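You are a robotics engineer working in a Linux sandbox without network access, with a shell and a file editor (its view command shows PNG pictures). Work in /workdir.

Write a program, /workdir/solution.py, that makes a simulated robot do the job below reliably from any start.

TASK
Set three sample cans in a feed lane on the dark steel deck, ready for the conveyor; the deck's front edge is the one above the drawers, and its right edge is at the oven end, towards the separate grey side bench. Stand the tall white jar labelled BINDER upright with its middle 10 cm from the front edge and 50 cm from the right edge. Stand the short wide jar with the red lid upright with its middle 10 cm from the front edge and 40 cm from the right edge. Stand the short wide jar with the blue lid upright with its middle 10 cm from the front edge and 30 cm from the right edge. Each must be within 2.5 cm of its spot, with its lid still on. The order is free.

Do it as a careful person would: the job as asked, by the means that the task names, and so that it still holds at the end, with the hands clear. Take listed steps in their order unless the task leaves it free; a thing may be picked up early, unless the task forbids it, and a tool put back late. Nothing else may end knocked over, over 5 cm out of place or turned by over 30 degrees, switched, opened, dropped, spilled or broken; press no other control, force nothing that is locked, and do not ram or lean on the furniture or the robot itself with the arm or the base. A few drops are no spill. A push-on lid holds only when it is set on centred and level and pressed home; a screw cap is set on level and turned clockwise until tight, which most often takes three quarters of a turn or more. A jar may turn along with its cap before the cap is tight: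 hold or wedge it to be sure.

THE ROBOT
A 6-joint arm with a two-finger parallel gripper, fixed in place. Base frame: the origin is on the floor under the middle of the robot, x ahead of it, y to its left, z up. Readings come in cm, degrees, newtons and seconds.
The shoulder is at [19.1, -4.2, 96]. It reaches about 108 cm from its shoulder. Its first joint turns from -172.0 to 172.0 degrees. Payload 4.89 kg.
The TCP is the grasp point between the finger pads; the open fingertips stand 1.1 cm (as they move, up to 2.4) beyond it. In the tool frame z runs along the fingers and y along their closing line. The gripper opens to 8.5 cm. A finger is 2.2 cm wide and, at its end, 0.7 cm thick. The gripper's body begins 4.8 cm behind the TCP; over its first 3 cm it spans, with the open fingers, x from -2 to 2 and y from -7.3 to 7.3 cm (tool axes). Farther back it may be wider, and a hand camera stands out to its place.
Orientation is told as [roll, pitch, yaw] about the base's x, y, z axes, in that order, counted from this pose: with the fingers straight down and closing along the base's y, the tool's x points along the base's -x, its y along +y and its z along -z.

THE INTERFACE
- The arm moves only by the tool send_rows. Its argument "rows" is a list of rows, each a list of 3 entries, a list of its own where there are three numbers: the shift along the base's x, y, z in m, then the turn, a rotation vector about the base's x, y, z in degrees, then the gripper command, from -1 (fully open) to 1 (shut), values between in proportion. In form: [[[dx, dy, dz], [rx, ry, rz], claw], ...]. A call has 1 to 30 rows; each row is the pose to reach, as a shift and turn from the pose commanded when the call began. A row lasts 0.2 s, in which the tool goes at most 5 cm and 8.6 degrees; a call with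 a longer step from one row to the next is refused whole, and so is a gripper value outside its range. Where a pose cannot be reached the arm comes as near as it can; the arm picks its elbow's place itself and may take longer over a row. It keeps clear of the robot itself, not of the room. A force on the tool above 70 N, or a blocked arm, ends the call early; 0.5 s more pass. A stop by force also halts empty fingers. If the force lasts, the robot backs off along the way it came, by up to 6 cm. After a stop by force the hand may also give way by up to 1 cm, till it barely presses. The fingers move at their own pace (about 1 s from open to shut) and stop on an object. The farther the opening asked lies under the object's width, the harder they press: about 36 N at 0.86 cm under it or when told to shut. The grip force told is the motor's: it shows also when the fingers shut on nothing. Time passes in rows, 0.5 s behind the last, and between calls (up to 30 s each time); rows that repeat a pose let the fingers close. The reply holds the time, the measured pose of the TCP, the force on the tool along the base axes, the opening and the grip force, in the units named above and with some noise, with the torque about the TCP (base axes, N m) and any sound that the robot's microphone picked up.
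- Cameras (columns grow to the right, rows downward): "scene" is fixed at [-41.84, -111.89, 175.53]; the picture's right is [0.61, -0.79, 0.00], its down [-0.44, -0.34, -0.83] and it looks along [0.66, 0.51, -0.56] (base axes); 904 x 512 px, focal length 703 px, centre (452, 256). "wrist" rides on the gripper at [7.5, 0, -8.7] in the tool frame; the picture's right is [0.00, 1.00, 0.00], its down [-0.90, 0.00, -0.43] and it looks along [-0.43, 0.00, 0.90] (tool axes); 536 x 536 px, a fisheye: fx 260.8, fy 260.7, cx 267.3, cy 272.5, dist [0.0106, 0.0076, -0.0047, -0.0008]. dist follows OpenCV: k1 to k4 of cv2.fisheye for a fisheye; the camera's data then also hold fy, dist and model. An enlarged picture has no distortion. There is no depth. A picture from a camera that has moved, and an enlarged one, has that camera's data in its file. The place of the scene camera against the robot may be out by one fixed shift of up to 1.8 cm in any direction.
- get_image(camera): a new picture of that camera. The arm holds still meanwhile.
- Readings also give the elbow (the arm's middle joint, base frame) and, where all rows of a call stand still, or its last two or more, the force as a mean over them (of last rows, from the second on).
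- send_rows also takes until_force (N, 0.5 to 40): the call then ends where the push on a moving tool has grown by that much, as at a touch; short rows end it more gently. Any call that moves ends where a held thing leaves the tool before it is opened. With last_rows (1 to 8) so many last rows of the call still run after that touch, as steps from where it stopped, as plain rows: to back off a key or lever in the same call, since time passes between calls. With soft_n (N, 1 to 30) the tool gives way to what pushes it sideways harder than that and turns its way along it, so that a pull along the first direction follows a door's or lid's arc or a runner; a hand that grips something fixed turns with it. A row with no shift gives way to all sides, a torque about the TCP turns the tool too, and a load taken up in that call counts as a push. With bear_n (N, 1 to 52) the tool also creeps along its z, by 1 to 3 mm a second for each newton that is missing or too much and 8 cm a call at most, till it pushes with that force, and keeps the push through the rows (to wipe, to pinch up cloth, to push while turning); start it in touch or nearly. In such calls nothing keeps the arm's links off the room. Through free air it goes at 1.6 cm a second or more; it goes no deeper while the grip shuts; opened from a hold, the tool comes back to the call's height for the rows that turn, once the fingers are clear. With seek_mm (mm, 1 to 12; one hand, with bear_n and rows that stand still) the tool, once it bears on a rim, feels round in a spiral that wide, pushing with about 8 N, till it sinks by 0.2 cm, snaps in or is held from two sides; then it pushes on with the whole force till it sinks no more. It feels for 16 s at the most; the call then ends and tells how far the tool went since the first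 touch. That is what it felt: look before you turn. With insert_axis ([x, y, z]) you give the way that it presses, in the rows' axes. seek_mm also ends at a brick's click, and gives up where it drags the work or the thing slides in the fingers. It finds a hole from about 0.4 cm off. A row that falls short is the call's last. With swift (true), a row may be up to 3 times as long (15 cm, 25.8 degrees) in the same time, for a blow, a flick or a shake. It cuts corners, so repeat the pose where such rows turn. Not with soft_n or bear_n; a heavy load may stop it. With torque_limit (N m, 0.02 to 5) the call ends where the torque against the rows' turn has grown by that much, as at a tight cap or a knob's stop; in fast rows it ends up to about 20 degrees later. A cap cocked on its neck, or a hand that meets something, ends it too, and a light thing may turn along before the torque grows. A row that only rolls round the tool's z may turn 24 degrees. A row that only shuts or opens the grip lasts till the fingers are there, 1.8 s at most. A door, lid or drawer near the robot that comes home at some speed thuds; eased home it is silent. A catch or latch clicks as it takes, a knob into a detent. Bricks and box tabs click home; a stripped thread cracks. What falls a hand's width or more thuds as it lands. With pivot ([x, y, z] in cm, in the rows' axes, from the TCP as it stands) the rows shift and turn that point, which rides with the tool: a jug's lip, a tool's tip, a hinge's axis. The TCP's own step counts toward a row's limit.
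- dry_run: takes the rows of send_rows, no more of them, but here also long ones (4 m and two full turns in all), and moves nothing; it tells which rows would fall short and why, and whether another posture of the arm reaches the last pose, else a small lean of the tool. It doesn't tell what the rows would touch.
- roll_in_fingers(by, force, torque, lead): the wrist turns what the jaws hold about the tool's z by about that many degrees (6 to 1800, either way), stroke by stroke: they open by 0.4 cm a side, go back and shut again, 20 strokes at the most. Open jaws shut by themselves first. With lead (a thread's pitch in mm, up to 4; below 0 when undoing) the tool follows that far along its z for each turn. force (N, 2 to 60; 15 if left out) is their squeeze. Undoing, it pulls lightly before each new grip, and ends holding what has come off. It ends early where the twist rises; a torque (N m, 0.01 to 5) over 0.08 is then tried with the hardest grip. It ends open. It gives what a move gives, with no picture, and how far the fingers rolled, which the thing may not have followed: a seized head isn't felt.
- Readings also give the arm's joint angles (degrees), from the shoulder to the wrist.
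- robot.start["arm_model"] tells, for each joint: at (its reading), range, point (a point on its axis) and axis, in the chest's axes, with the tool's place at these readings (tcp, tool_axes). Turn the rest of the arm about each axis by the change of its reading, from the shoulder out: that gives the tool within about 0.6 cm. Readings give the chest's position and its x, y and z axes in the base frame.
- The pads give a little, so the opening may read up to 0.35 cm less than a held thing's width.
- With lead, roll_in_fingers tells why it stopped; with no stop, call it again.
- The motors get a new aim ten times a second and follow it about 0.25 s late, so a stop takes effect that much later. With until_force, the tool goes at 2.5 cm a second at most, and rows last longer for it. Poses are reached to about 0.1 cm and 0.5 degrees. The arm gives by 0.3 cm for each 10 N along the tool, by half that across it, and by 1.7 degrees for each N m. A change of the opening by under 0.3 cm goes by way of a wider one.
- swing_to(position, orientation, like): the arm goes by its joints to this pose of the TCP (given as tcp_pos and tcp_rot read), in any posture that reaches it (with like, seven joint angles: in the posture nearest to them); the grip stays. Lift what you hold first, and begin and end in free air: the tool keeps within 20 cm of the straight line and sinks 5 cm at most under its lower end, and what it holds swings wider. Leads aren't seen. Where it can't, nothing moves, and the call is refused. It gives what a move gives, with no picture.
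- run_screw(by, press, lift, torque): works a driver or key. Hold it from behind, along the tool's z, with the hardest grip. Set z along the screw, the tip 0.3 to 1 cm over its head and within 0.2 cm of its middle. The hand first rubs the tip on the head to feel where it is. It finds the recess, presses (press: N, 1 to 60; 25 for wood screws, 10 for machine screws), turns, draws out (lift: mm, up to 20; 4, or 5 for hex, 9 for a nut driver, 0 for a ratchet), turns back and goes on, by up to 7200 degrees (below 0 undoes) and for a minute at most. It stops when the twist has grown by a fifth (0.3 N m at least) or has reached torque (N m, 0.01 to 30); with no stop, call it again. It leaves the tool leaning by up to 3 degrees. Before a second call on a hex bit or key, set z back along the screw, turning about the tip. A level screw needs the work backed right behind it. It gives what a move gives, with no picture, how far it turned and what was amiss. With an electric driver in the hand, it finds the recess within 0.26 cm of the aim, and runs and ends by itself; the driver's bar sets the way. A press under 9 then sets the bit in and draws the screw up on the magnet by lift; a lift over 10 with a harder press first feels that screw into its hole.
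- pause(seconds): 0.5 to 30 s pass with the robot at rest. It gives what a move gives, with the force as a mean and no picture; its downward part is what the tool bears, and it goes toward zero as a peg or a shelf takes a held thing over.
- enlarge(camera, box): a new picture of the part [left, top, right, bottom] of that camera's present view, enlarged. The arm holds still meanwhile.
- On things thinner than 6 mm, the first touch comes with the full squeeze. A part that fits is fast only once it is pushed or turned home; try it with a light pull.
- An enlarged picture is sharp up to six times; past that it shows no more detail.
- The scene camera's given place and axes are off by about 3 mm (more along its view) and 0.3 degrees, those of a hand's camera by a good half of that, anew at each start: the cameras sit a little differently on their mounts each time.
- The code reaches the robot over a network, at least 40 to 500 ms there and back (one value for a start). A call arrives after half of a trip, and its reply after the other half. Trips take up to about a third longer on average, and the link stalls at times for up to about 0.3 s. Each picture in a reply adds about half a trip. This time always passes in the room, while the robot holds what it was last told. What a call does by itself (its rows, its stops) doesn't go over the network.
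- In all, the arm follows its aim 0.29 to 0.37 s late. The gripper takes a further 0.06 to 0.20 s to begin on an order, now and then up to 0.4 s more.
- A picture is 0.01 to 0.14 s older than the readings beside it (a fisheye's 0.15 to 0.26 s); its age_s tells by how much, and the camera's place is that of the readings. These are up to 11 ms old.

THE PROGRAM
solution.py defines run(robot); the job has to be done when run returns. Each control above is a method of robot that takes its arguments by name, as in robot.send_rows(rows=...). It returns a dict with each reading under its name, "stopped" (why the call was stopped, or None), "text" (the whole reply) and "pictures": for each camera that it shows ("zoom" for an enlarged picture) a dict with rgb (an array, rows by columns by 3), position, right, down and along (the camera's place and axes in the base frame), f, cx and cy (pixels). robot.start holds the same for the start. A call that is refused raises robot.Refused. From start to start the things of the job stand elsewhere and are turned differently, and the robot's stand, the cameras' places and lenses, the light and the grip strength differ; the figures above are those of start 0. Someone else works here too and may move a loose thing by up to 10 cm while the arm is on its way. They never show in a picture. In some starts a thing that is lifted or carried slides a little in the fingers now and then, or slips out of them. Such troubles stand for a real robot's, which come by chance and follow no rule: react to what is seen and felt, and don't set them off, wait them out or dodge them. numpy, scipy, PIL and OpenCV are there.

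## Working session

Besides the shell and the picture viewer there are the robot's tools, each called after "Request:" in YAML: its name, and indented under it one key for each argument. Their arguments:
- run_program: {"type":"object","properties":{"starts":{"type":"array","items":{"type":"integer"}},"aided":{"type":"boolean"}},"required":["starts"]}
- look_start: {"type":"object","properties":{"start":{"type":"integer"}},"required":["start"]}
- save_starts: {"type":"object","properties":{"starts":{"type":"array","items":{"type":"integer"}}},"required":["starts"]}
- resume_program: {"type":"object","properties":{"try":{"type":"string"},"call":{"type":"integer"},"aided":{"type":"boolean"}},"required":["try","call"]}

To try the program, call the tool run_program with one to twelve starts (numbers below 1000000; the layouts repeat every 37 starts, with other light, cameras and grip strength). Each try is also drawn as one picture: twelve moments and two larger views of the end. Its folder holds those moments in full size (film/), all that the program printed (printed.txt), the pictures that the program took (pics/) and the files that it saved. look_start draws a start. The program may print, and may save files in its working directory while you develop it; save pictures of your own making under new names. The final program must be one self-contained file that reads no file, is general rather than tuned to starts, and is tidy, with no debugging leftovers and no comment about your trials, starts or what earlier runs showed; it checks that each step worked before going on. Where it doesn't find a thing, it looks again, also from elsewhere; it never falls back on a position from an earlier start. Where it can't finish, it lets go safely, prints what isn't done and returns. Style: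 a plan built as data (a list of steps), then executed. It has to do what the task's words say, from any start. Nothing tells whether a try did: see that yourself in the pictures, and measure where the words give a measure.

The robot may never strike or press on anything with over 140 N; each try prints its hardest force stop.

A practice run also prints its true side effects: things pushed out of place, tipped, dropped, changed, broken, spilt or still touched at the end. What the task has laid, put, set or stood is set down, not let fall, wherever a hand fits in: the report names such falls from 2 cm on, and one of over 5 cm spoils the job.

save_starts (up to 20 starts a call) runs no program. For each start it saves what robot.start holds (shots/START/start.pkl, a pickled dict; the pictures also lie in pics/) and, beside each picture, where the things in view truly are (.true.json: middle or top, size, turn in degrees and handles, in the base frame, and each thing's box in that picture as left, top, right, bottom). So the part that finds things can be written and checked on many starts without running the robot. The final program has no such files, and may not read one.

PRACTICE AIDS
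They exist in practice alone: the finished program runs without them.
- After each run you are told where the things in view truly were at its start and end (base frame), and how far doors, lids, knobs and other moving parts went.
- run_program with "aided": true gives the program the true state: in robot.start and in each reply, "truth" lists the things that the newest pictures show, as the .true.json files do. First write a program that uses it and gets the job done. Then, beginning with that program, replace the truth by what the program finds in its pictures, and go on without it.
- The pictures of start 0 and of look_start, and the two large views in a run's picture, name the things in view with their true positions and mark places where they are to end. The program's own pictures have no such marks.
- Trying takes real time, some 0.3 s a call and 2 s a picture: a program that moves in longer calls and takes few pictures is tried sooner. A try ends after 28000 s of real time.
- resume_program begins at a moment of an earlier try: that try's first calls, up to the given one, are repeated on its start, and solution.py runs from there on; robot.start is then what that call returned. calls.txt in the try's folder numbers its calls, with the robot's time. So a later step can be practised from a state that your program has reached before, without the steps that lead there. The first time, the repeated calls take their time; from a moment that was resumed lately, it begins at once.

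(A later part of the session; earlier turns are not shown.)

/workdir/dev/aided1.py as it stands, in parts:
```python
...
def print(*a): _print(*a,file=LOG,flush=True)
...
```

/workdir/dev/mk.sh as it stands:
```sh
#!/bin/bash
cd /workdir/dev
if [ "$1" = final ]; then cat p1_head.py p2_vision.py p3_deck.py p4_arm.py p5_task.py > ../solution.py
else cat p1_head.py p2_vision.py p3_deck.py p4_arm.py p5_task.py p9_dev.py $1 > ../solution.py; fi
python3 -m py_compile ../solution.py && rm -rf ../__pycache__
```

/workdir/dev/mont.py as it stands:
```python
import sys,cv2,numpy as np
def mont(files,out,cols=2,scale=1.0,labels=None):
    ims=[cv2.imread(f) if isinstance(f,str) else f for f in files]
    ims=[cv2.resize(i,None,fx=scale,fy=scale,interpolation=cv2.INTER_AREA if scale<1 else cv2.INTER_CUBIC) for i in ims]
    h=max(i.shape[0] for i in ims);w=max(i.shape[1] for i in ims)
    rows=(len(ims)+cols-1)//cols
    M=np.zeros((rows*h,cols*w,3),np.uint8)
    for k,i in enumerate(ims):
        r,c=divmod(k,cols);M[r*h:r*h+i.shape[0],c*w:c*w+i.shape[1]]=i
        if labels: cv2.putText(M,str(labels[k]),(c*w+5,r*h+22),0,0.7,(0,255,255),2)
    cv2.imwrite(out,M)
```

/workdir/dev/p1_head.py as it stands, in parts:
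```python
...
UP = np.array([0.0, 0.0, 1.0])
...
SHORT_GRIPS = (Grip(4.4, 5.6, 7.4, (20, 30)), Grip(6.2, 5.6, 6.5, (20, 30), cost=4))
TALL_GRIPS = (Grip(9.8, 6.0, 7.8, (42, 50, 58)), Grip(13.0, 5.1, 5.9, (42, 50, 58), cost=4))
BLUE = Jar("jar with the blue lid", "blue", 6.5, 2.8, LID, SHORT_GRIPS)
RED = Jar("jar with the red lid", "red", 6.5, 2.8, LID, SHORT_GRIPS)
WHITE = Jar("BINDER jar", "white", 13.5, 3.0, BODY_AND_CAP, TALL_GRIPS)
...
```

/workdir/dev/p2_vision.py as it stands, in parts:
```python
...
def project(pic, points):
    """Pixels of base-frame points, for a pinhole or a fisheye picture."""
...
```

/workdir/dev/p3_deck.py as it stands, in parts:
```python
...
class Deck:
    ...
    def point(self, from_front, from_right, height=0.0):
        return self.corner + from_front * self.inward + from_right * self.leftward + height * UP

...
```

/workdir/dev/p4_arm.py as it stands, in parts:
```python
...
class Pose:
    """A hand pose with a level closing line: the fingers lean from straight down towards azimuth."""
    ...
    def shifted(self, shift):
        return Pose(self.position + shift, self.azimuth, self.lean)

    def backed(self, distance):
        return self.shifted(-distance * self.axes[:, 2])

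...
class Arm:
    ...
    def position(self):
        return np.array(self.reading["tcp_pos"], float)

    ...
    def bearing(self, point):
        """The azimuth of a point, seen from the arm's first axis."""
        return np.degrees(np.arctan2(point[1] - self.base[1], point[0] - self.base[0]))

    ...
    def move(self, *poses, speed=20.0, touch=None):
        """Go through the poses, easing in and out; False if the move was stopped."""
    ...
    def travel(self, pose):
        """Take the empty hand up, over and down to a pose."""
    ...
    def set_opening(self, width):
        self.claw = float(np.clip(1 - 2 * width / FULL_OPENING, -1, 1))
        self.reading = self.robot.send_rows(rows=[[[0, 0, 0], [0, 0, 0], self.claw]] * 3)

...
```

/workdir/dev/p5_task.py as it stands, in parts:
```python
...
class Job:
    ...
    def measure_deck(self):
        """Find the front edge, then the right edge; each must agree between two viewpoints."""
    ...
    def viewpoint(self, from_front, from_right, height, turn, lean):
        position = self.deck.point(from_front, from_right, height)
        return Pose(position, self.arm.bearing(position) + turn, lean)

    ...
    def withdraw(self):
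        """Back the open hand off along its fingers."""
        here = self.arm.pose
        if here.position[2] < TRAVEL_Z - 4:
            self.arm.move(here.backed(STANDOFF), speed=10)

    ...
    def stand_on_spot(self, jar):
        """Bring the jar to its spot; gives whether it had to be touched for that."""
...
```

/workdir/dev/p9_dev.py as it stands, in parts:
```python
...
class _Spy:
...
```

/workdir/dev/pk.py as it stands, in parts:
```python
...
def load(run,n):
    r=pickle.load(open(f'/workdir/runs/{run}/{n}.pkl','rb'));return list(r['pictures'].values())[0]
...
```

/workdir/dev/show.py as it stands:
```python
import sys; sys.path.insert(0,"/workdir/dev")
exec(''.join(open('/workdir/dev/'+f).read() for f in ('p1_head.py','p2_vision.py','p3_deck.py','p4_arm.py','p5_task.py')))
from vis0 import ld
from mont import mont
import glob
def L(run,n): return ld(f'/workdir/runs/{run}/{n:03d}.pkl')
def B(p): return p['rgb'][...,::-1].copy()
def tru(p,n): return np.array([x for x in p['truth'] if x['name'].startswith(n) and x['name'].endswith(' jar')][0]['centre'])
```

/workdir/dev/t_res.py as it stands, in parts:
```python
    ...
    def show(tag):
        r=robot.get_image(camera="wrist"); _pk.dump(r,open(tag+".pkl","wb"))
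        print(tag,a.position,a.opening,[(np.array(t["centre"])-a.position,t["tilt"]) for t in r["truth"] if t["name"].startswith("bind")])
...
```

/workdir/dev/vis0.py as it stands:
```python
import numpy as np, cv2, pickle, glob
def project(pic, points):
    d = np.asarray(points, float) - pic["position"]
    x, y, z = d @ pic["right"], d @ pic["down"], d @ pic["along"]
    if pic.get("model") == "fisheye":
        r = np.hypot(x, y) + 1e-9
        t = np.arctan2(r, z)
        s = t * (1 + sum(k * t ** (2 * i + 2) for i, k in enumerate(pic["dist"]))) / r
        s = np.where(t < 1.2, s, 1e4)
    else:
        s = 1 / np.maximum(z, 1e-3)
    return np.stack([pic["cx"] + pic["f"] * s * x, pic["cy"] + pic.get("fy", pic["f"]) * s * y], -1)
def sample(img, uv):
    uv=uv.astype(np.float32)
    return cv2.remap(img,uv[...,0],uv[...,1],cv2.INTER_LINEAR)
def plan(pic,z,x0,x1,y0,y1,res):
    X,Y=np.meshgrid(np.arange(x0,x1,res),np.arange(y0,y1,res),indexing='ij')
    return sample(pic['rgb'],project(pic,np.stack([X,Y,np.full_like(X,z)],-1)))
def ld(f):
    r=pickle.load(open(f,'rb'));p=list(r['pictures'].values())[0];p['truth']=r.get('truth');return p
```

```bash
cd /workdir/dev
cat > t_cyc.py <<'E'

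def run(robot):
    r0=robot; robot=_Spy(robot)
    J=Job(robot); a=J.arm
    def T(name):
        r=r0.get_image(camera="wrist")
        t=[t for t in r["truth"] if t["name"]==name][0]
        return np.array(t["centre"]),t["tilt"]
    J.measure_deck()
    J.stand_on_spot(BLUE); J.stand_on_spot(WHITE)
    for jar,name,g,lean in ((WHITE,"binder jar",TALL_GRIPS[0],42),(RED,"iron ore jar",SHORT_GRIPS[0],20)):
        if jar is RED: a.travel(J.viewpoint(21,82,28,-5,8))
        out=[]
        for i in range(8):
            c,tilt=T(name)
            if tilt>10: out.append("TILT %s"%tilt); break
            p=Pose(c*[1,1,0]+(80+g.height)*UP,a.bearing(c),lean)
            a.travel(p.backed(10)); a.set_opening(g.opening); a.move(p,speed=6); a.set_opening(0)
            w=[a.opening]; ok=a.move(p.shifted(3*UP),speed=6); w.append(a.opening)
            d=[T(name)[0][2]-a.position[2]]
            q=J.deck.point(12,(110,75)[i%2] if jar is RED else (110,50)[i%2],g.height); q=Pose(q,a.bearing(q),lean)
            ok=ok and a.move(p.shifted(10*UP),q.shifted(10*UP),speed=15); w.append(a.opening)
            c2,t2=T(name); d.append(c2[2]-a.position[2])
            d=np.array(d)-(c[2]-p.position[2])
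            out.append("%.1f,%.1f"%tuple(d)+("" if abs(t2)<2 else " t%d"%t2)+("" if ok else " LOST %s %s"%(w,a.reading["stopped"])))
            if ok: a.move(q.shifted(-1.5*UP),speed=2.5,touch=4)
            a.set_opening(g.width+2.2); J.withdraw()
        print(jar.colour," | ".join(out))
E
./mk.sh t_cyc.py
```

```text
(no output)
```

Request:
run_program:
  starts: [200005,55,200012]
  aided: true

```text
start 200005: the program crashed; ended at 163 s after 69 calls; force stops 0; side effects: binder jar is still touched; picture: runs/016_start200005/film.png
truly, at the start (base frame, cm): binder jar middle [90.3, 2.7, 86.6], turned -173.0 degrees; iron ore jar middle [51.5, -25.7, 83.1], turned -90.0 degrees; limestone jar middle [51.5, -34.2, 83.1], turned -90.0 degrees
truly, at the end (base frame, cm): binder jar middle [32.5, -16.3, 96.4], turned 174.0 degrees; front deck strip top [34.0, -30.0, 80.0], turned -90.0 degrees; iron ore jar middle [51.5, -25.7, 83.1], turned -90.0 degrees; limestone jar middle [30.9, -83.3, 83.1], turned -126.0 degrees; jar cap middle [32.5, -16.3, 102.4], turned 174.0 degrees; vial cap middle [50.1, -16.5, 86.5], turned -90.0 degrees; vial cap middle [50.1, -12.3, 86.5], turned -90.0 degrees; vial cap middle [50.1, -8.1, 86.5], turned -90.0 degrees; rejected sample vial middle [50.1, -16.5, 83.5], turned -90.0 degrees; dosed sample vial middle [50.1, -12.3, 83.5], turned -90.0 degrees; jar lid middle [51.5, -25.7, 85.9], turned -90.0 degrees; vial cap middle [50.1, -3.9, 86.5], turned -90.0 degrees; sample vial middle [50.1, -8.1, 83.5], turned -90.0 degrees; small vial rack middle [52.2, -10.2, 82.1], turned -90.0 degrees; sample vial middle [50.1, -3.9, 83.5], turned -90.0 degrees; blank vial middle [54.3, -8.1, 83.5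], turned -90.0 degrees
truly, parts that move: bench scale tare button slides from 0 (shut) to 2 (open) mm: -0 at the start, -0 to -0 on the way, -0 at the end; oven door turns from 0 (shut) to 110 (open) degrees: 0 at the start, 0 to 0 on the way, 0 at the end; oven temperature dial turns from 0 (shut) to 270 (open) degrees: 0 at the start, 0 to 0 on the way, 0 at the end; oven switch turns from 0 (shut) to 60 (open) degrees: 0 at the start, 0 to 0 on the way, 0 at the end; cup drawer slides from 0 (shut) to 400 (open) mm: 0 at the start, 0 to 0 on the way, 0 at the end; flux cupboard door turns from 0 (shut) to 110 (open) degrees: 0 at the start, 0 to 0 on the way, 0 at the end; emergency stop button slides from 0 (shut) to 8 (open) mm: 0 at the start, 0 to 0 on the way, 0 at the end; rear mixer button slides from 0 (shut) to 4 (open) mm: -0 at the start, -0 to -0 on the way, -0 at the end
deck [  20.92 -112.8 ] yaw -0.13
STOP 39 [77.69, -4.12, 100.12] stopped in row 9: the held thing left the tool; the commanded pose is now the measured one
! carry white call 39
Traceback (most recent call last):
  File "solution.py", line 852, in run
    if ok: a.move(q.shifted(-1.5*UP),speed=2.5,touch=4)
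           ~~~~~~^^^^^^^^^^^^^^^^^^^^^^^^^^^^^^^^^^^^^^
  File "solution.py", line 407, in move
    self.reading = self.robot.send_rows(rows=[self.row(track[i]) for i in part], **options)
                   ~~~~~~~~~~~~~~~~~~~~^^^^^^^^^^^^^^^^^^^^^^^^^^^^^^^^^^^^^^^^^^^^^^^^^^^^
  File "solution.py", line 802, in call
    r = f(**k); _N[0] += 1
Refused: row 1 steps farther than a row can; nothing moved

start 55: the program crashed; ended at 123 s after 56 calls; force stops 0; side effects: binder jar is still touched; picture: runs/016_start55/film.png
truly, at the start (base frame, cm): binder jar middle [108.9, 10.5, 86.6], turned 167.0 degrees; front deck strip top [34.0, -30.0, 80.0], turned -90.0 degrees; iron ore jar middle [51.5, -27.0, 83.1], turned -90.0 degrees; limestone jar middle [51.5, -35.5, 83.1], turned -90.0 degrees; jar lid middle [51.5, -27.0, 85.9], turned -90.0 degrees; vial cap middle [50.1, -17.8, 86.5], turned -90.0 degrees; vial cap middle [50.1, -13.6, 86.5], turned -90.0 degrees; jar lid middle [51.5, -35.5, 85.9], turned -90.0 degrees; rejected sample vial middle [50.1, -17.8, 83.5], turned -90.0 degrees; bench scale tare button middle [61.9, -28.5, 81.9], slid to -0.0 (shut 0.0, open 0.2); vial cap middle [50.1, -9.4, 86.5], turned -90.0 degrees; dosed sample vial middle [50.1, -13.6, 83.5], turned -90.0 degrees; blank vial middle [54.3, -9.4, 83.5], turned -90.0 degrees; small vial rack middle [52.2, -11.5, 82.1], turned -90.0 degrees; vial cap middle [50.1, -5.2, 86.5], turned -90.0 degrees; bench scale middle [70.5, -23.0, 80.9], turned -90.0 degrees
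truly, at the end (base frame, cm): binder jar middle [32.2, -16.4, 96.4], turned 131.0 degrees; front deck strip top [34.0, -30.0, 80.0], turned -90.0 degrees; iron ore jar middle [51.5, -27.0, 83.1], turned -90.0 degrees; limestone jar middle [30.8, -82.5, 83.1], turned -125.0 degrees; jar cap middle [32.2, -16.4, 102.4], turned 131.0 degrees; vial cap middle [50.1, -17.8, 86.5], turned -90.0 degrees; vial cap middle [50.1, -13.6, 86.5], turned -90.0 degrees; vial cap middle [50.1, -9.4, 86.5], turned -90.0 degrees; rejected sample vial middle [50.1, -17.8, 83.5], turned -90.0 degrees; dosed sample vial middle [50.1, -13.6, 83.5], turned -90.0 degrees; vial cap middle [50.1, -5.2, 86.5], turned -90.0 degrees; sample vial middle [50.1, -9.4, 83.5], turned -90.0 degrees; jar lid middle [51.5, -27.0, 85.9], turned -90.0 degrees; sample vial middle [50.1, -5.2, 83.5], turned -90.0 degrees; small vial rack middle [52.2, -11.5, 82.1], turned -90.0 degrees; blank vial middle [54.3, -9.4, 83.5], turned -90.0 degrees
truly, parts that move: bench scale tare button slides from 0 (shut) to 2 (open) mm: -0 at the start, -0 to -0 on the way, -0 at the end; oven door turns from 0 (shut) to 110 (open) degrees: 0 at the start, 0 to 0 on the way, 0 at the end; oven temperature dial turns from 0 (shut) to 270 (open) degrees: 0 at the start, 0 to 0 on the way, 0 at the end; oven switch turns from 0 (shut) to 60 (open) degrees: 0 at the start, 0 to 0 on the way, 0 at the end; cup drawer slides from 0 (shut) to 400 (open) mm: 0 at the start, 0 to 0 on the way, 0 at the end; flux cupboard door turns from 0 (shut) to 110 (open) degrees: 0 at the start, 0 to 0 on the way, 0 at the end; emergency stop button slides from 0 (shut) to 8 (open) mm: 0 at the start, 0 to 0 on the way, 0 at the end;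 grams dial turns from 0 (shut) to 100 (open) degrees: 0 at the start, 0 to 0 on the way, 0 at the end
deck [  20.85 -112.52] yaw 0.05
Traceback (most recent call last):
  File "solution.py", line 852, in run
    if ok: a.move(q.shifted(-1.5*UP),speed=2.5,touch=4)
           ~~~~~~^^^^^^^^^^^^^^^^^^^^^^^^^^^^^^^^^^^^^^
  File "solution.py", line 407, in move
    self.reading = self.robot.send_rows(rows=[self.row(track[i]) for i in part], **options)
                   ~~~~~~~~~~~~~~~~~~~~^^^^^^^^^^^^^^^^^^^^^^^^^^^^^^^^^^^^^^^^^^^^^^^^^^^^
  File "solution.py", line 802, in call
    r = f(**k); _N[0] += 1
Refused: row 1 steps farther than a row can; nothing moved

start 200012: the program crashed; ended at 80 s after 42 calls; force stops 0; side effects: none; picture: runs/016_start200012/film.png
truly, at the start (base frame, cm): binder jar middle [104.1, 37.6, 86.6], turned -123.0 degrees; front deck strip top [34.0, -30.0, 80.0], turned -90.0 degrees; iron ore jar middle [51.5, -29.0, 83.1], turned -90.0 degrees; limestone jar middle [51.5, -37.5, 83.1], turned -90.0 degrees; vial cap middle [50.1, -19.8, 86.5], turned -90.0 degrees; vial cap middle [50.1, -15.6, 86.5], turned -90.0 degrees; jar lid middle [51.5, -29.0, 85.9], turned -90.0 degrees; vial cap middle [50.1, -11.4, 86.5], turned -90.0 degrees; rejected sample vial middle [50.1, -19.8, 83.5], turned -90.0 degrees; dosed sample vial middle [50.1, -15.6, 83.5], turned -90.0 degrees; vial cap middle [50.1, -7.2, 86.5], turned -90.0 degrees; jar lid middle [51.5, -37.5, 85.9], turned -90.0 degrees; sample vial middle [50.1, -11.4, 83.5], turned -90.0 degrees; small vial rack middle [52.2, -13.5, 82.1], turned -90.0 degrees; blank vial middle [54.3, -11.4, 83.5], turned -90.0 degrees; sample vial middle [50.1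, -7.2, 83.5], turned -90.0 degrees
truly, at the end (base frame, cm): binder jar middle [101.7, 38.9, 86.6], turned -127.0 degrees; front deck strip top [34.0, -30.0, 80.0], turned -90.0 degrees; iron ore jar middle [51.5, -29.0, 83.1], turned -90.0 degrees; limestone jar middle [31.2, -82.9, 83.1], turned -124.0 degrees; jar cap middle [101.7, 38.9, 92.6], turned -127.0 degrees; dosing cap middle [85.5, 41.0, 128.6], turned -90.0 degrees; reject tub middle [118.3, 6.9, 85.6], turned -90.0 degrees; steel sample cup middle [123.6, 7.7, 97.8], turned -90.0 degrees; main switch middle [61.0, 31.0, 85.9], turned to 90.0 degrees (shut 0.0, open 90.0); dosing cap middle [70.6, 42.0, 128.6], turned -90.0 degrees
truly, parts that move: bench scale tare button slides from 0 (shut) to 2 (open) mm: -0 at the start, -0 to -0 on the way, -0 at the end; oven door turns from 0 (shut) to 110 (open) degrees: 0 at the start, 0 to 0 on the way, 0 at the end; oven temperature dial turns from 0 (shut) to 270 (open) degrees: 0 at the start, 0 to 0 on the way, 0 at the end; oven switch turns from 0 (shut) to 60 (open) degrees: 0 at the start, 0 to 0 on the way, 0 at the end; cup drawer slides from 0 (shut) to 400 (open) mm: 0 at the start, 0 to 0 on the way, 0 at the end; flux cupboard door turns from 0 (shut) to 110 (open) degrees: 0 at the start, 0 to 0 on the way, 0 at the end; emergency stop button slides from 0 (shut) to 8 (open) mm: 0 at the start, 0 to 0 on the way, 0 at the end; front mixer button slides from 0 (shut) to 4 (open) mm: -0 at the start, -0 to -0 on the way, -0 at the end
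deck [  21.2  -112.74] yaw 0.12
STOP 39 [101.48, 38.91, 94.98] stopped in row 4: the arm was blocked; the commanded pose is now the measured one
! carry white call 39
STOP 41 [99.5, 38.44, 97.07] stopped in row 5: the arm was blocked; the commanded pose is now the measured one
STOP 42 [99.55, 38.15, 97.79] stopped in row 3: the arm was blocked; the commanded pose is now the measured one
Traceback (most recent call last):
  File "solution.py", line 836, in run
    J.stand_on_spot(BLUE); J.stand_on_spot(WHITE)
                           ~~~~~~~~~~~~~~~^^^^^^^
  File "solution.py", line 747, in stand_on_spot
    seen, room = self.find(jar)
                 ~~~~~~~~~^^^^^
  File "solution.py", line 618, in find
    seen, pic = self.look_closely(jar, hint)
                ~~~~~~~~~~~~~~~~~^^^^^^^^^^^
  File "solution.py", line 600, in look_closely
    self.arm.travel(pose)
    ~~~~~~~~~~~~~~~^^^^^^
  File "solution.py", line 423, in travel
    raise Trouble(f"the arm was stopped on its way: {self.reading['stopped']}")
<run_path>.Trouble: the arm was stopped on its way: stopped in row 3: the arm was blocked; the commanded pose is now the measured one
```

```bash
cd /workdir/dev
for s in 200005 200012; do grep -A12 "pick white" ../runs/016_start$s/log.txt | head -13 | cut -c1-175; done; tail -4 ../runs/016_start55/log.txt | cut -c1-300; grep -B8 -A3 "pick white" ../runs/013_start200012/log.txt | grep send_rows | cut -c1-120; ls ../runs/016_start200012/film
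```

```text
    pick white -> True
38 send_rows 5 t 86.7 [90.34, 2.58, 92.82] [0.0, -41.7, 11.6] F [-0.4, 0.0, -0.7] w 5.8 38.8  
39 send_rows 18 t 89.3 [77.69, -4.12, 100.12] [0.2, -42.6, 5.4] F [-1.2, -0.2, 1.5] w 0.04 32.2 stopped in row 9: the held thing left the tool; the commanded pose is now the m
    carry white -> False
40 send_rows 3 t 91.9 [77.78, -4.06, 99.95] [0.3, -42.5, 5.4] F [-0.6, -0.8, 0.0] w 8.24 0.1  
41 send_rows 8 t 94.5 [71.01, -4.79, 107.29] [0.3, -42.5, 5.4] F [-0.5, 0.0, -0.8] w 8.24 0.1  
42 send_rows 9 t 97.2 [81.51, -4.24, 105.97] [-0.6, 0.0, -3.1] F [-0.4, -0.2, -0.3] w 8.24 0.1  
43 get_image {'camera': 'wrist'} [('bind', [85.2, 0.9, 86.6], 0), ('iron', [51.5, -25.7, 83.1], 0), ('lime', [30.9, -83.3, 83.1], 0)]
    sight white -> Sighting(middle=array([85.04,  0.78, 86.75]), axis=array([0., 0., 1.]), score=0.9947181271988456)
    choose_hold white -> Hold(grip=Grip(height=9.8, width=6.0, opening=7.8, leans=(42, 50, 58), cost=0.0), pose=Pose(position=array([85.04,  0.78, 89.8 ]), azimuth=np.float64(
44 send_rows 10 t 102.0 [78.47, 0.82, 97.35] [0.3, -41.8, 0.4] F [1.1, -0.7, 1.3] w 8.24 0.0  
45 send_rows 3 t 103.7 [78.47, 0.81, 97.36] [0.3, -41.8, 0.4] F [-0.2, -0.2, -0.8] w 7.81 0.0  
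46 get_image {'camera': 'wrist'} [('bind', [85.2, 0.9, 86.6], 0), ('iron', [51.5, -25.7, 83.1], 0), ('lime', [30.9, -83.3, 83.1], 0)]
    pick white -> True
38 send_rows 5 t 74.8 [103.86, 37.79, 92.69] [-0.1, -42.0, 16.3] F [0.4, -0.3, -1.2] w 5.8 24.6  
39 send_rows 25 t 76.2 [101.48, 38.91, 94.98] [0.2, -42.2, 16.1] F [-0.6, 0.6, -1.4] w 5.8 24.3 stopped in row 4: the arm was blocked; the commanded pose is now the measured o
    carry white -> False
40 send_rows 3 t 77.8 [101.43, 38.88, 94.93] [0.1, -42.2, 16.0] F [0.1, 0.0, 0.0] w 8.22 0.1  
41 send_rows 8 t 79.3 [99.5, 38.44, 97.07] [0.1, -42.5, 16.1] F [0.3, 0.7, 0.8] w 8.22 0.2 stopped in row 5: the arm was blocked; the commanded pose is now the measured one 
42 send_rows 6 t 80.4 [99.55, 38.15, 97.79] [0.0, -42.3, 15.9] F [-0.8, -0.8, -0.3] w 8.22 0.0 stopped in row 3: the arm was blocked; the commanded pose is now the measured on
49 send_rows 3 t 114.3 [30.68, -62.88, 89.87] [0.1, -41.9, -68.7] F [0.0, 0.3, 0.2] w 5.93 41.2  
50 send_rows 5 t 116.2 [30.74, -62.8, 92.8] [-0.3, -42.2, -68.3] F [-0.1, -0.1, -0.5] w 5.93 40.9  
51 send_rows 25 t 121.3 [32.47, -16.46, 99.68] [0.2, -42.0, -20.1] F [0.5, 0.1, -0.5] w 5.86 38.1  
52 send_rows 19 t 122.7 [32.46, -16.47, 99.69] [0.2, -42.0, -20.1] F [0.6, -0.2, 0.2] w 5.86 37.6  
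50 send_rows 3 t 100.2 [97.76, 35.56, 97.25] [0.0, -42.0, 21.3] F [1.1, -0.9, 0.1] w 7.81 0.1  
52 send_rows 8 t 103.5 [100.16, 36.24, 94.15] [0.0, -42.0, 21.3] F [0.1, -0.3, -0.1] w 7.81 0.0  
54 send_rows 12 t 107.5 [103.84, 37.81, 89.82] [0.0, -42.0, 21.3] F [-0.2, -0.4, 0.3] w 7.81 0.1  
55 send_rows 3 t 109.4 [103.81, 37.83, 89.85] [-0.1, -42.1, 21.0] F [0.1, -0.1, 0.3] w 5.67 24.1  
56 send_rows 5 t 111.1 [103.8, 37.7, 92.68] [-0.1, -42.1, 21.0] F [0.0, 1.4, -0.8] w 5.67 25.0  
57 send_rows 24 t 116.6 [61.09, -9.81, 99.69] [0.1, -41.9, -16.9] F [0.1, -0.5, -0.3] w 5.67 25.1  
58 send_rows 24 t 122.1 [30.95, -62.6, 93.46] [0.0, -42.1, -68.3] F [0.1, -0.1, -1.6] w 5.67 24.6  
00_0s.png
01_6s.png
02_13s.png
03_28s.png
04_36s.png
05_42s.png
06_47s.png
07_53s.png
08_58s.png
09_73s.png
10_79s.png
11_80s.png
```

View /workdir/runs/016_start200012/film.png

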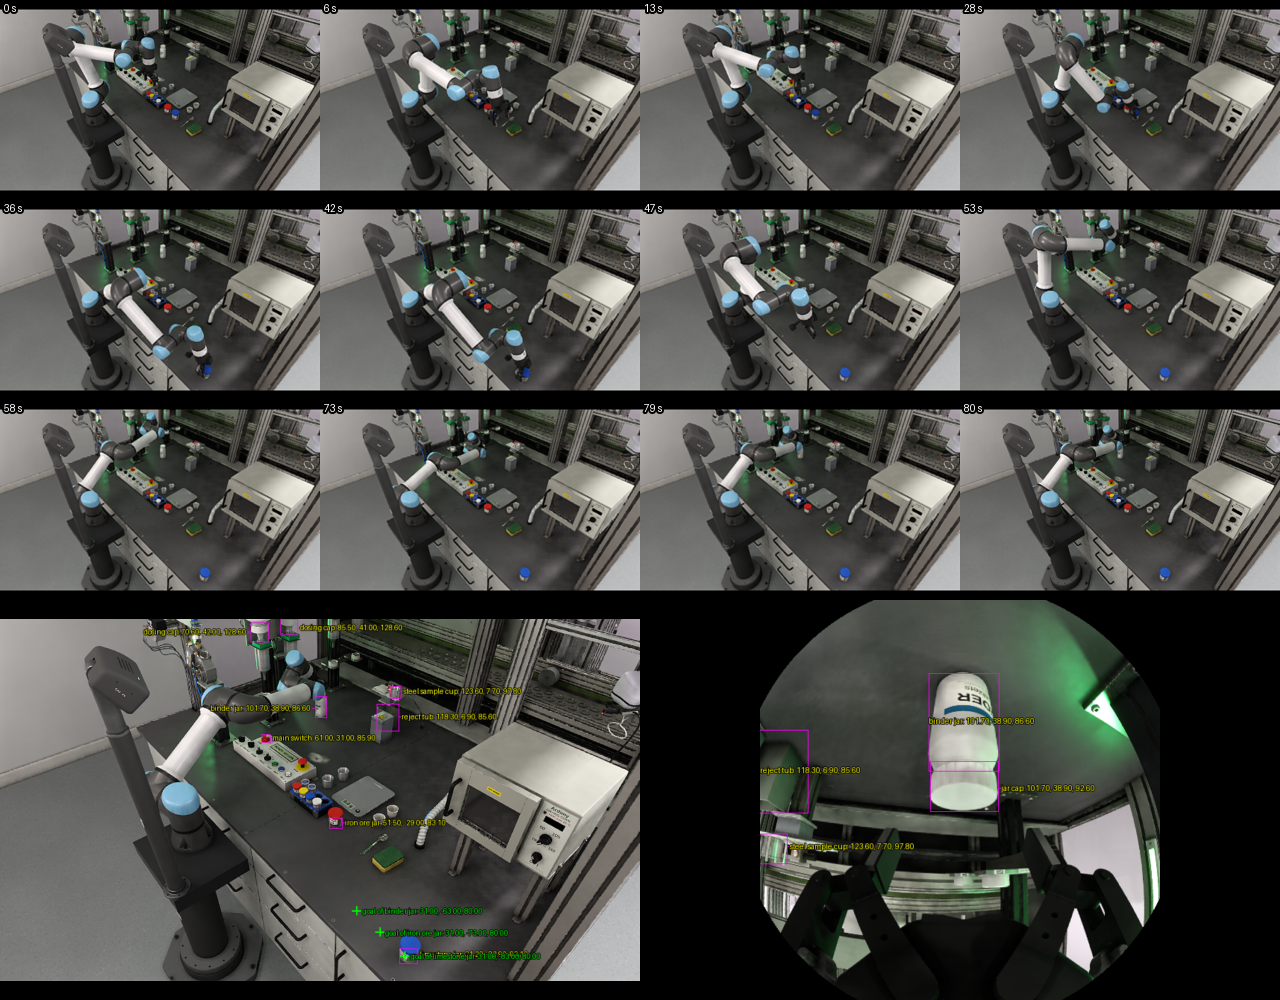

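```bash
cd /workdir/dev; cat kin.py | head -50; python3 - <<'E'
import json,glob,pickle,numpy as np,collections
S=collections.defaultdict(set)
for s in range(37):
    T=[]
    for f in glob.glob(f'/workdir/shots/{s}/**/*.true.json',recursive=True):
        j=json.load(open(f)); T+= j if isinstance(j,list) else j.get('things',j.get('truth',[]))
    st=[t for t in T if t['name'].startswith('front deck')]
    if not st: continue
    c=st[0].get('top') or st[0]['centre']; o=np.array([c[0]-13,c[1]-83,0])
    for t in T:
        if any(k in t['name'] for k in('dos','hopper','mixer')) and 'button' not in t['name'] and 'vial' not in t['name']:
            S[t['name']].add((tuple(np.round(np.array(t.get('centre') or t['top'])-o,1).tolist()),tuple(t.get('size') or ())))
for k,v in S.items(): print(k,v)
m=pickle.load(open('/workdir/shots/0/start.pkl','rb'))['arm_model']; print(m)
E
```

```text
import numpy as np, pickle
from scipy.spatial.transform import Rotation as Rot
from scipy.optimize import least_squares
d=pickle.load(open('/workdir/shots/0/start.pkl','rb')); M=d['arm_model']
CH=np.array([0,0,96.])
def fk(q):
    R=np.eye(3);t=np.zeros(3);pts=[]
    for a,p,ax,qq in zip(M['at'],M['point'],M['axis'],q):
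        p=np.array(p);ax=np.array(ax,float)
        pts.append(R@p+t+CH)
        if not ax.any(): continue
        r=Rot.from_rotvec(ax/np.linalg.norm(ax)*np.radians(qq-a)).as_matrix()
        t=t+R@(p-r@p);R=R@r
    return R@np.array(M['tcp'])+t+CH, R@np.array(M['tool_axes']).T, np.array(pts)
R0=np.diag([-1.,1,-1])
def ori(az,tilt,roll=0):
    return Rot.from_euler('z',az,degrees=True).as_matrix()@Rot.from_euler('y',-tilt,degrees=True).as_matrix()@R0@Rot.from_euler('z',roll,degrees=True).as_matrix()
def ik(p,R,q0):
    idx=[0,1,3,4,5,6]
    lo=np.array(M['range'])[idx,0];hi=np.array(M['range'])[idx,1]
    def f(x):
        q=np.zeros(7);q[idx]=x;P,Q,_=fk(q)
        return np.r_[P-p,30*Rot.from_matrix(Q@R.T).as_rotvec()]
    r=least_squares(f,np.clip(np.array(q0,float)[idx],lo+.01,hi-.01),bounds=(lo,hi))
    q=np.zeros(7);q[idx]=r.x
    return q,np.linalg.norm(r.fun)
if __name__=='__main__':
    np.set_printoptions(precision=1,suppress=True,linewidth=150)
    for s in (1,9,18):
        e=pickle.load(open(f'/workdir/shots/{s}/start.pkl','rb'));print(fk(e['joint angles'])[0],e['tcp_pos'],e['joint angles'])
    for p in ([112.3,-8.5,89],[112.3,-8.5,100],[100,10,89],[86,16,89],[31,-93,83.5],[36,-88,83.5],[31,-58,89]):
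        p=np.array(p,float);az=np.degrees(np.arctan2(p[1],p[0]-6))
        for tilt in (0,20,30,40,45,50,60,70):
            for daz in (0,7):
                q,e=ik(p,ori(az+daz,tilt),[az,40,0,60,60,90,0])
                if e<.3 and daz==7: print(p,tilt,daz,q,'%.2f'%e,'elbow',fk(q)[2][3],'w1',fk(q)[2][4])
{'at': [-107.71, -0.38, 0.0, 98.88, 98.49, 90.0, -107.7], 'range': [[-170.0, 170.0], [-95.0, 112.0], [0.0, 0.0], [2.0, 164.0], [-66.0, 273.0], [-170.0, 170.0], [-175.0, 175.0]], 'point': [[6.0, 0.0, 0.0], [19.15, -4.2, 0.0], [19.15, -4.2, 0.0], [6.75, 0.06, 42.5], [-5.04, -36.88, 36.71], [7.06, -40.74, 36.71], [4.02, -50.26, 26.71]], 'axis': [[0.0, 0.0, 1.0], [0.9526, -0.3041, 0.0], [0.0, 0.0, 0.0], [0.9526, -0.3041, 0.0], [-0.9526, 0.3041, 0.0], [0.3041, 0.9526, 0.0], [0.0, 0.0, -1.0]], 'slides': [False, False, False, False, False, False, False], 'tcp': [4.02, -50.26, 12.51], 'tool_axes': [[-1.0, 0.0, 0.0], [0.0, 1.0, 0.0], [0.0, 0.0, -1.0]]}
```

```bash
cd /workdir/dev; python3 - <<'E'
import cv2
from mont import mont
a=cv2.imread('/workdir/runs/016_start200012/film/11_80s.png'); print(a.shape)
b=cv2.imread('/workdir/shots/6/pics/000_scene.png')
h,w=a.shape[:2]
mont([cv2.resize(a[0:int(h*.45),int(w*.25):int(w*.6)],(700,506),interpolation=cv2.INTER_CUBIC),cv2.resize(b[0:200,240:516],(700,506),interpolation=cv2.INTER_CUBIC)],'m0.png')
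E
```

```text
(400, 640, 3)
```

View /workdir/dev/m0.png

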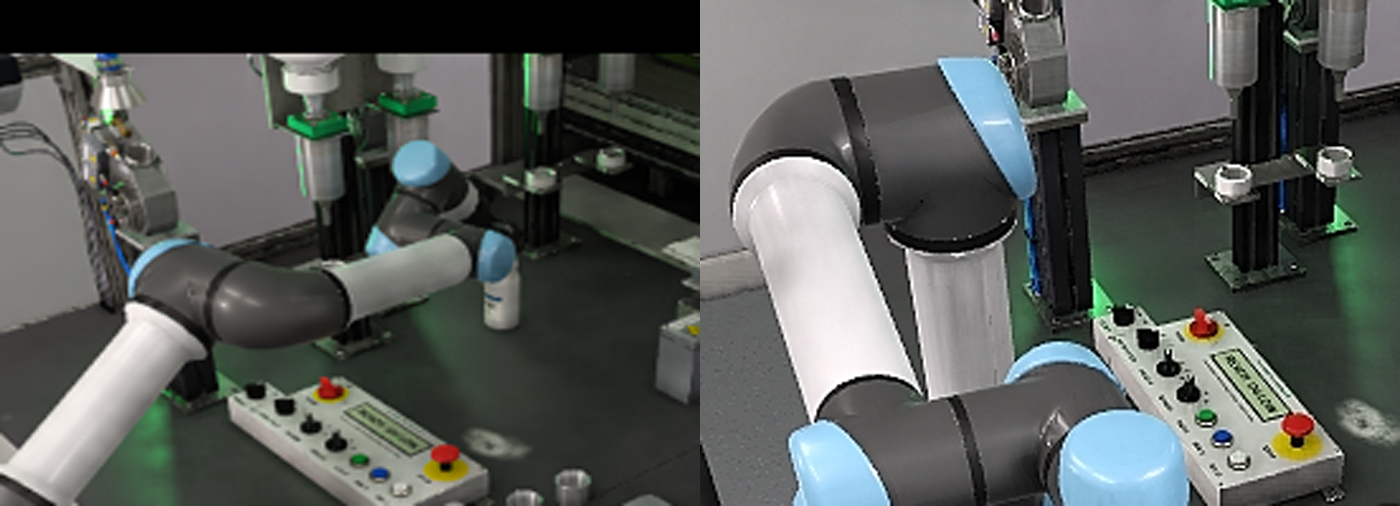

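```bash
cd /workdir/dev; cat > /tmp/a.py <<'E'
exec(open('/workdir/dev/show.py').read())
import pickle
np.set_printoptions(precision=1,suppress=True)
p=pickle.load(open('/workdir/shots/0/start.pkl','rb'))['pictures']['scene']
def ray(u,v): return np.array(p['along'])+(u-p['cx'])/p['f']*np.array(p['right'])+(v-p['cy'])/p['f']*np.array(p['down'])
o=np.array([21,-108,0])
def hit(u,v,z): r=ray(u,v); return p['position']+r*(z-p['position'][2])/r[2]-o
for z in (94,96,98):
    print(z,[hit(u,v,z) for u,v in ((248,108),(290,95),(352,61),(386,49))])
print('feet',[hit(u,v,80) for u,v in ((255,146),(281,133),(357,105))])
ims=[]
for run,n in (('016_start200012',28),('016_start200012',30),('016_start200012',33)):
    try: ims.append(B(L(run,n)))
    except Exception as e: print(e)
print(sorted(glob.glob('/workdir/runs/016_start200012/*.pkl'))[-5:])
q=L('016_start200012',30)
im=B(q); oo=np.array([21,-113,0])
for P in [(u,v,z) for u in (45,72,90,115) for v in (150,) for z in (96,)]:
    uv=project(q,np.array(P)+oo); cv2.circle(im,tuple(int(x) for x in uv),3,(0,0,255),-1)
mont([ims[0],im],'/workdir/dev/m0.png')
E
python3 /tmp/a.py; grep -c . ../runs/016_start55/log.txt; python3 - <<'E'
import pickle,glob,numpy as np
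S=set()
for d in glob.glob('/workdir/runs/01[01]_*'):
    T=[t for f in glob.glob(d+'/[0-9]*.pkl') for t in pickle.load(open(f,'rb'))['truth']]
    c=[t for t in T if t['name'].startswith('front deck')][0]; c=c.get('top') or c['centre']
    for t in T:
        if 'dosing' in t['name']: S.add((t['name'],round(t['centre'][0]-c[0]+13,1),round(t['centre'][1]-c[1]+83,1),t['centre'][2],str(t.get('size'))))
print(S)
E
```

```text
94 [array([ 59.7, 168.8,  94. ]), array([ 74.8, 166.9,  94. ]), array([110.5, 174.6,  94. ]), array([128. , 174.3,  94. ])]
96 [array([ 56.7, 164.6,  96. ]), array([ 71.4, 162.8,  96. ]), array([106.2, 170.3,  96. ]), array([123.4, 169.9,  96. ])]
98 [array([ 53.7, 160.4,  98. ]), array([ 68. , 158.6,  98. ]), array([102. , 165.9,  98. ]), array([118.7, 165.5,  98. ])]
feet [array([ 61.7, 171.3,  80. ]), array([ 73.4, 172.5,  80. ]), array([106.5, 169.7,  80. ])]
['/workdir/runs/016_start200012/026.pkl', '/workdir/runs/016_start200012/028.pkl', '/workdir/runs/016_start200012/030.pkl', '/workdir/runs/016_start200012/033.pkl', '/workdir/runs/016_start200012/035.pkl']
71
{('dosing cap', 64.5, 154.0, 128.6, '[7.3, 7.3, 10.1]'), ('dosing cap', 49.6, 155.0, 128.6, '[7.3, 7.3, 10.1]')}
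```

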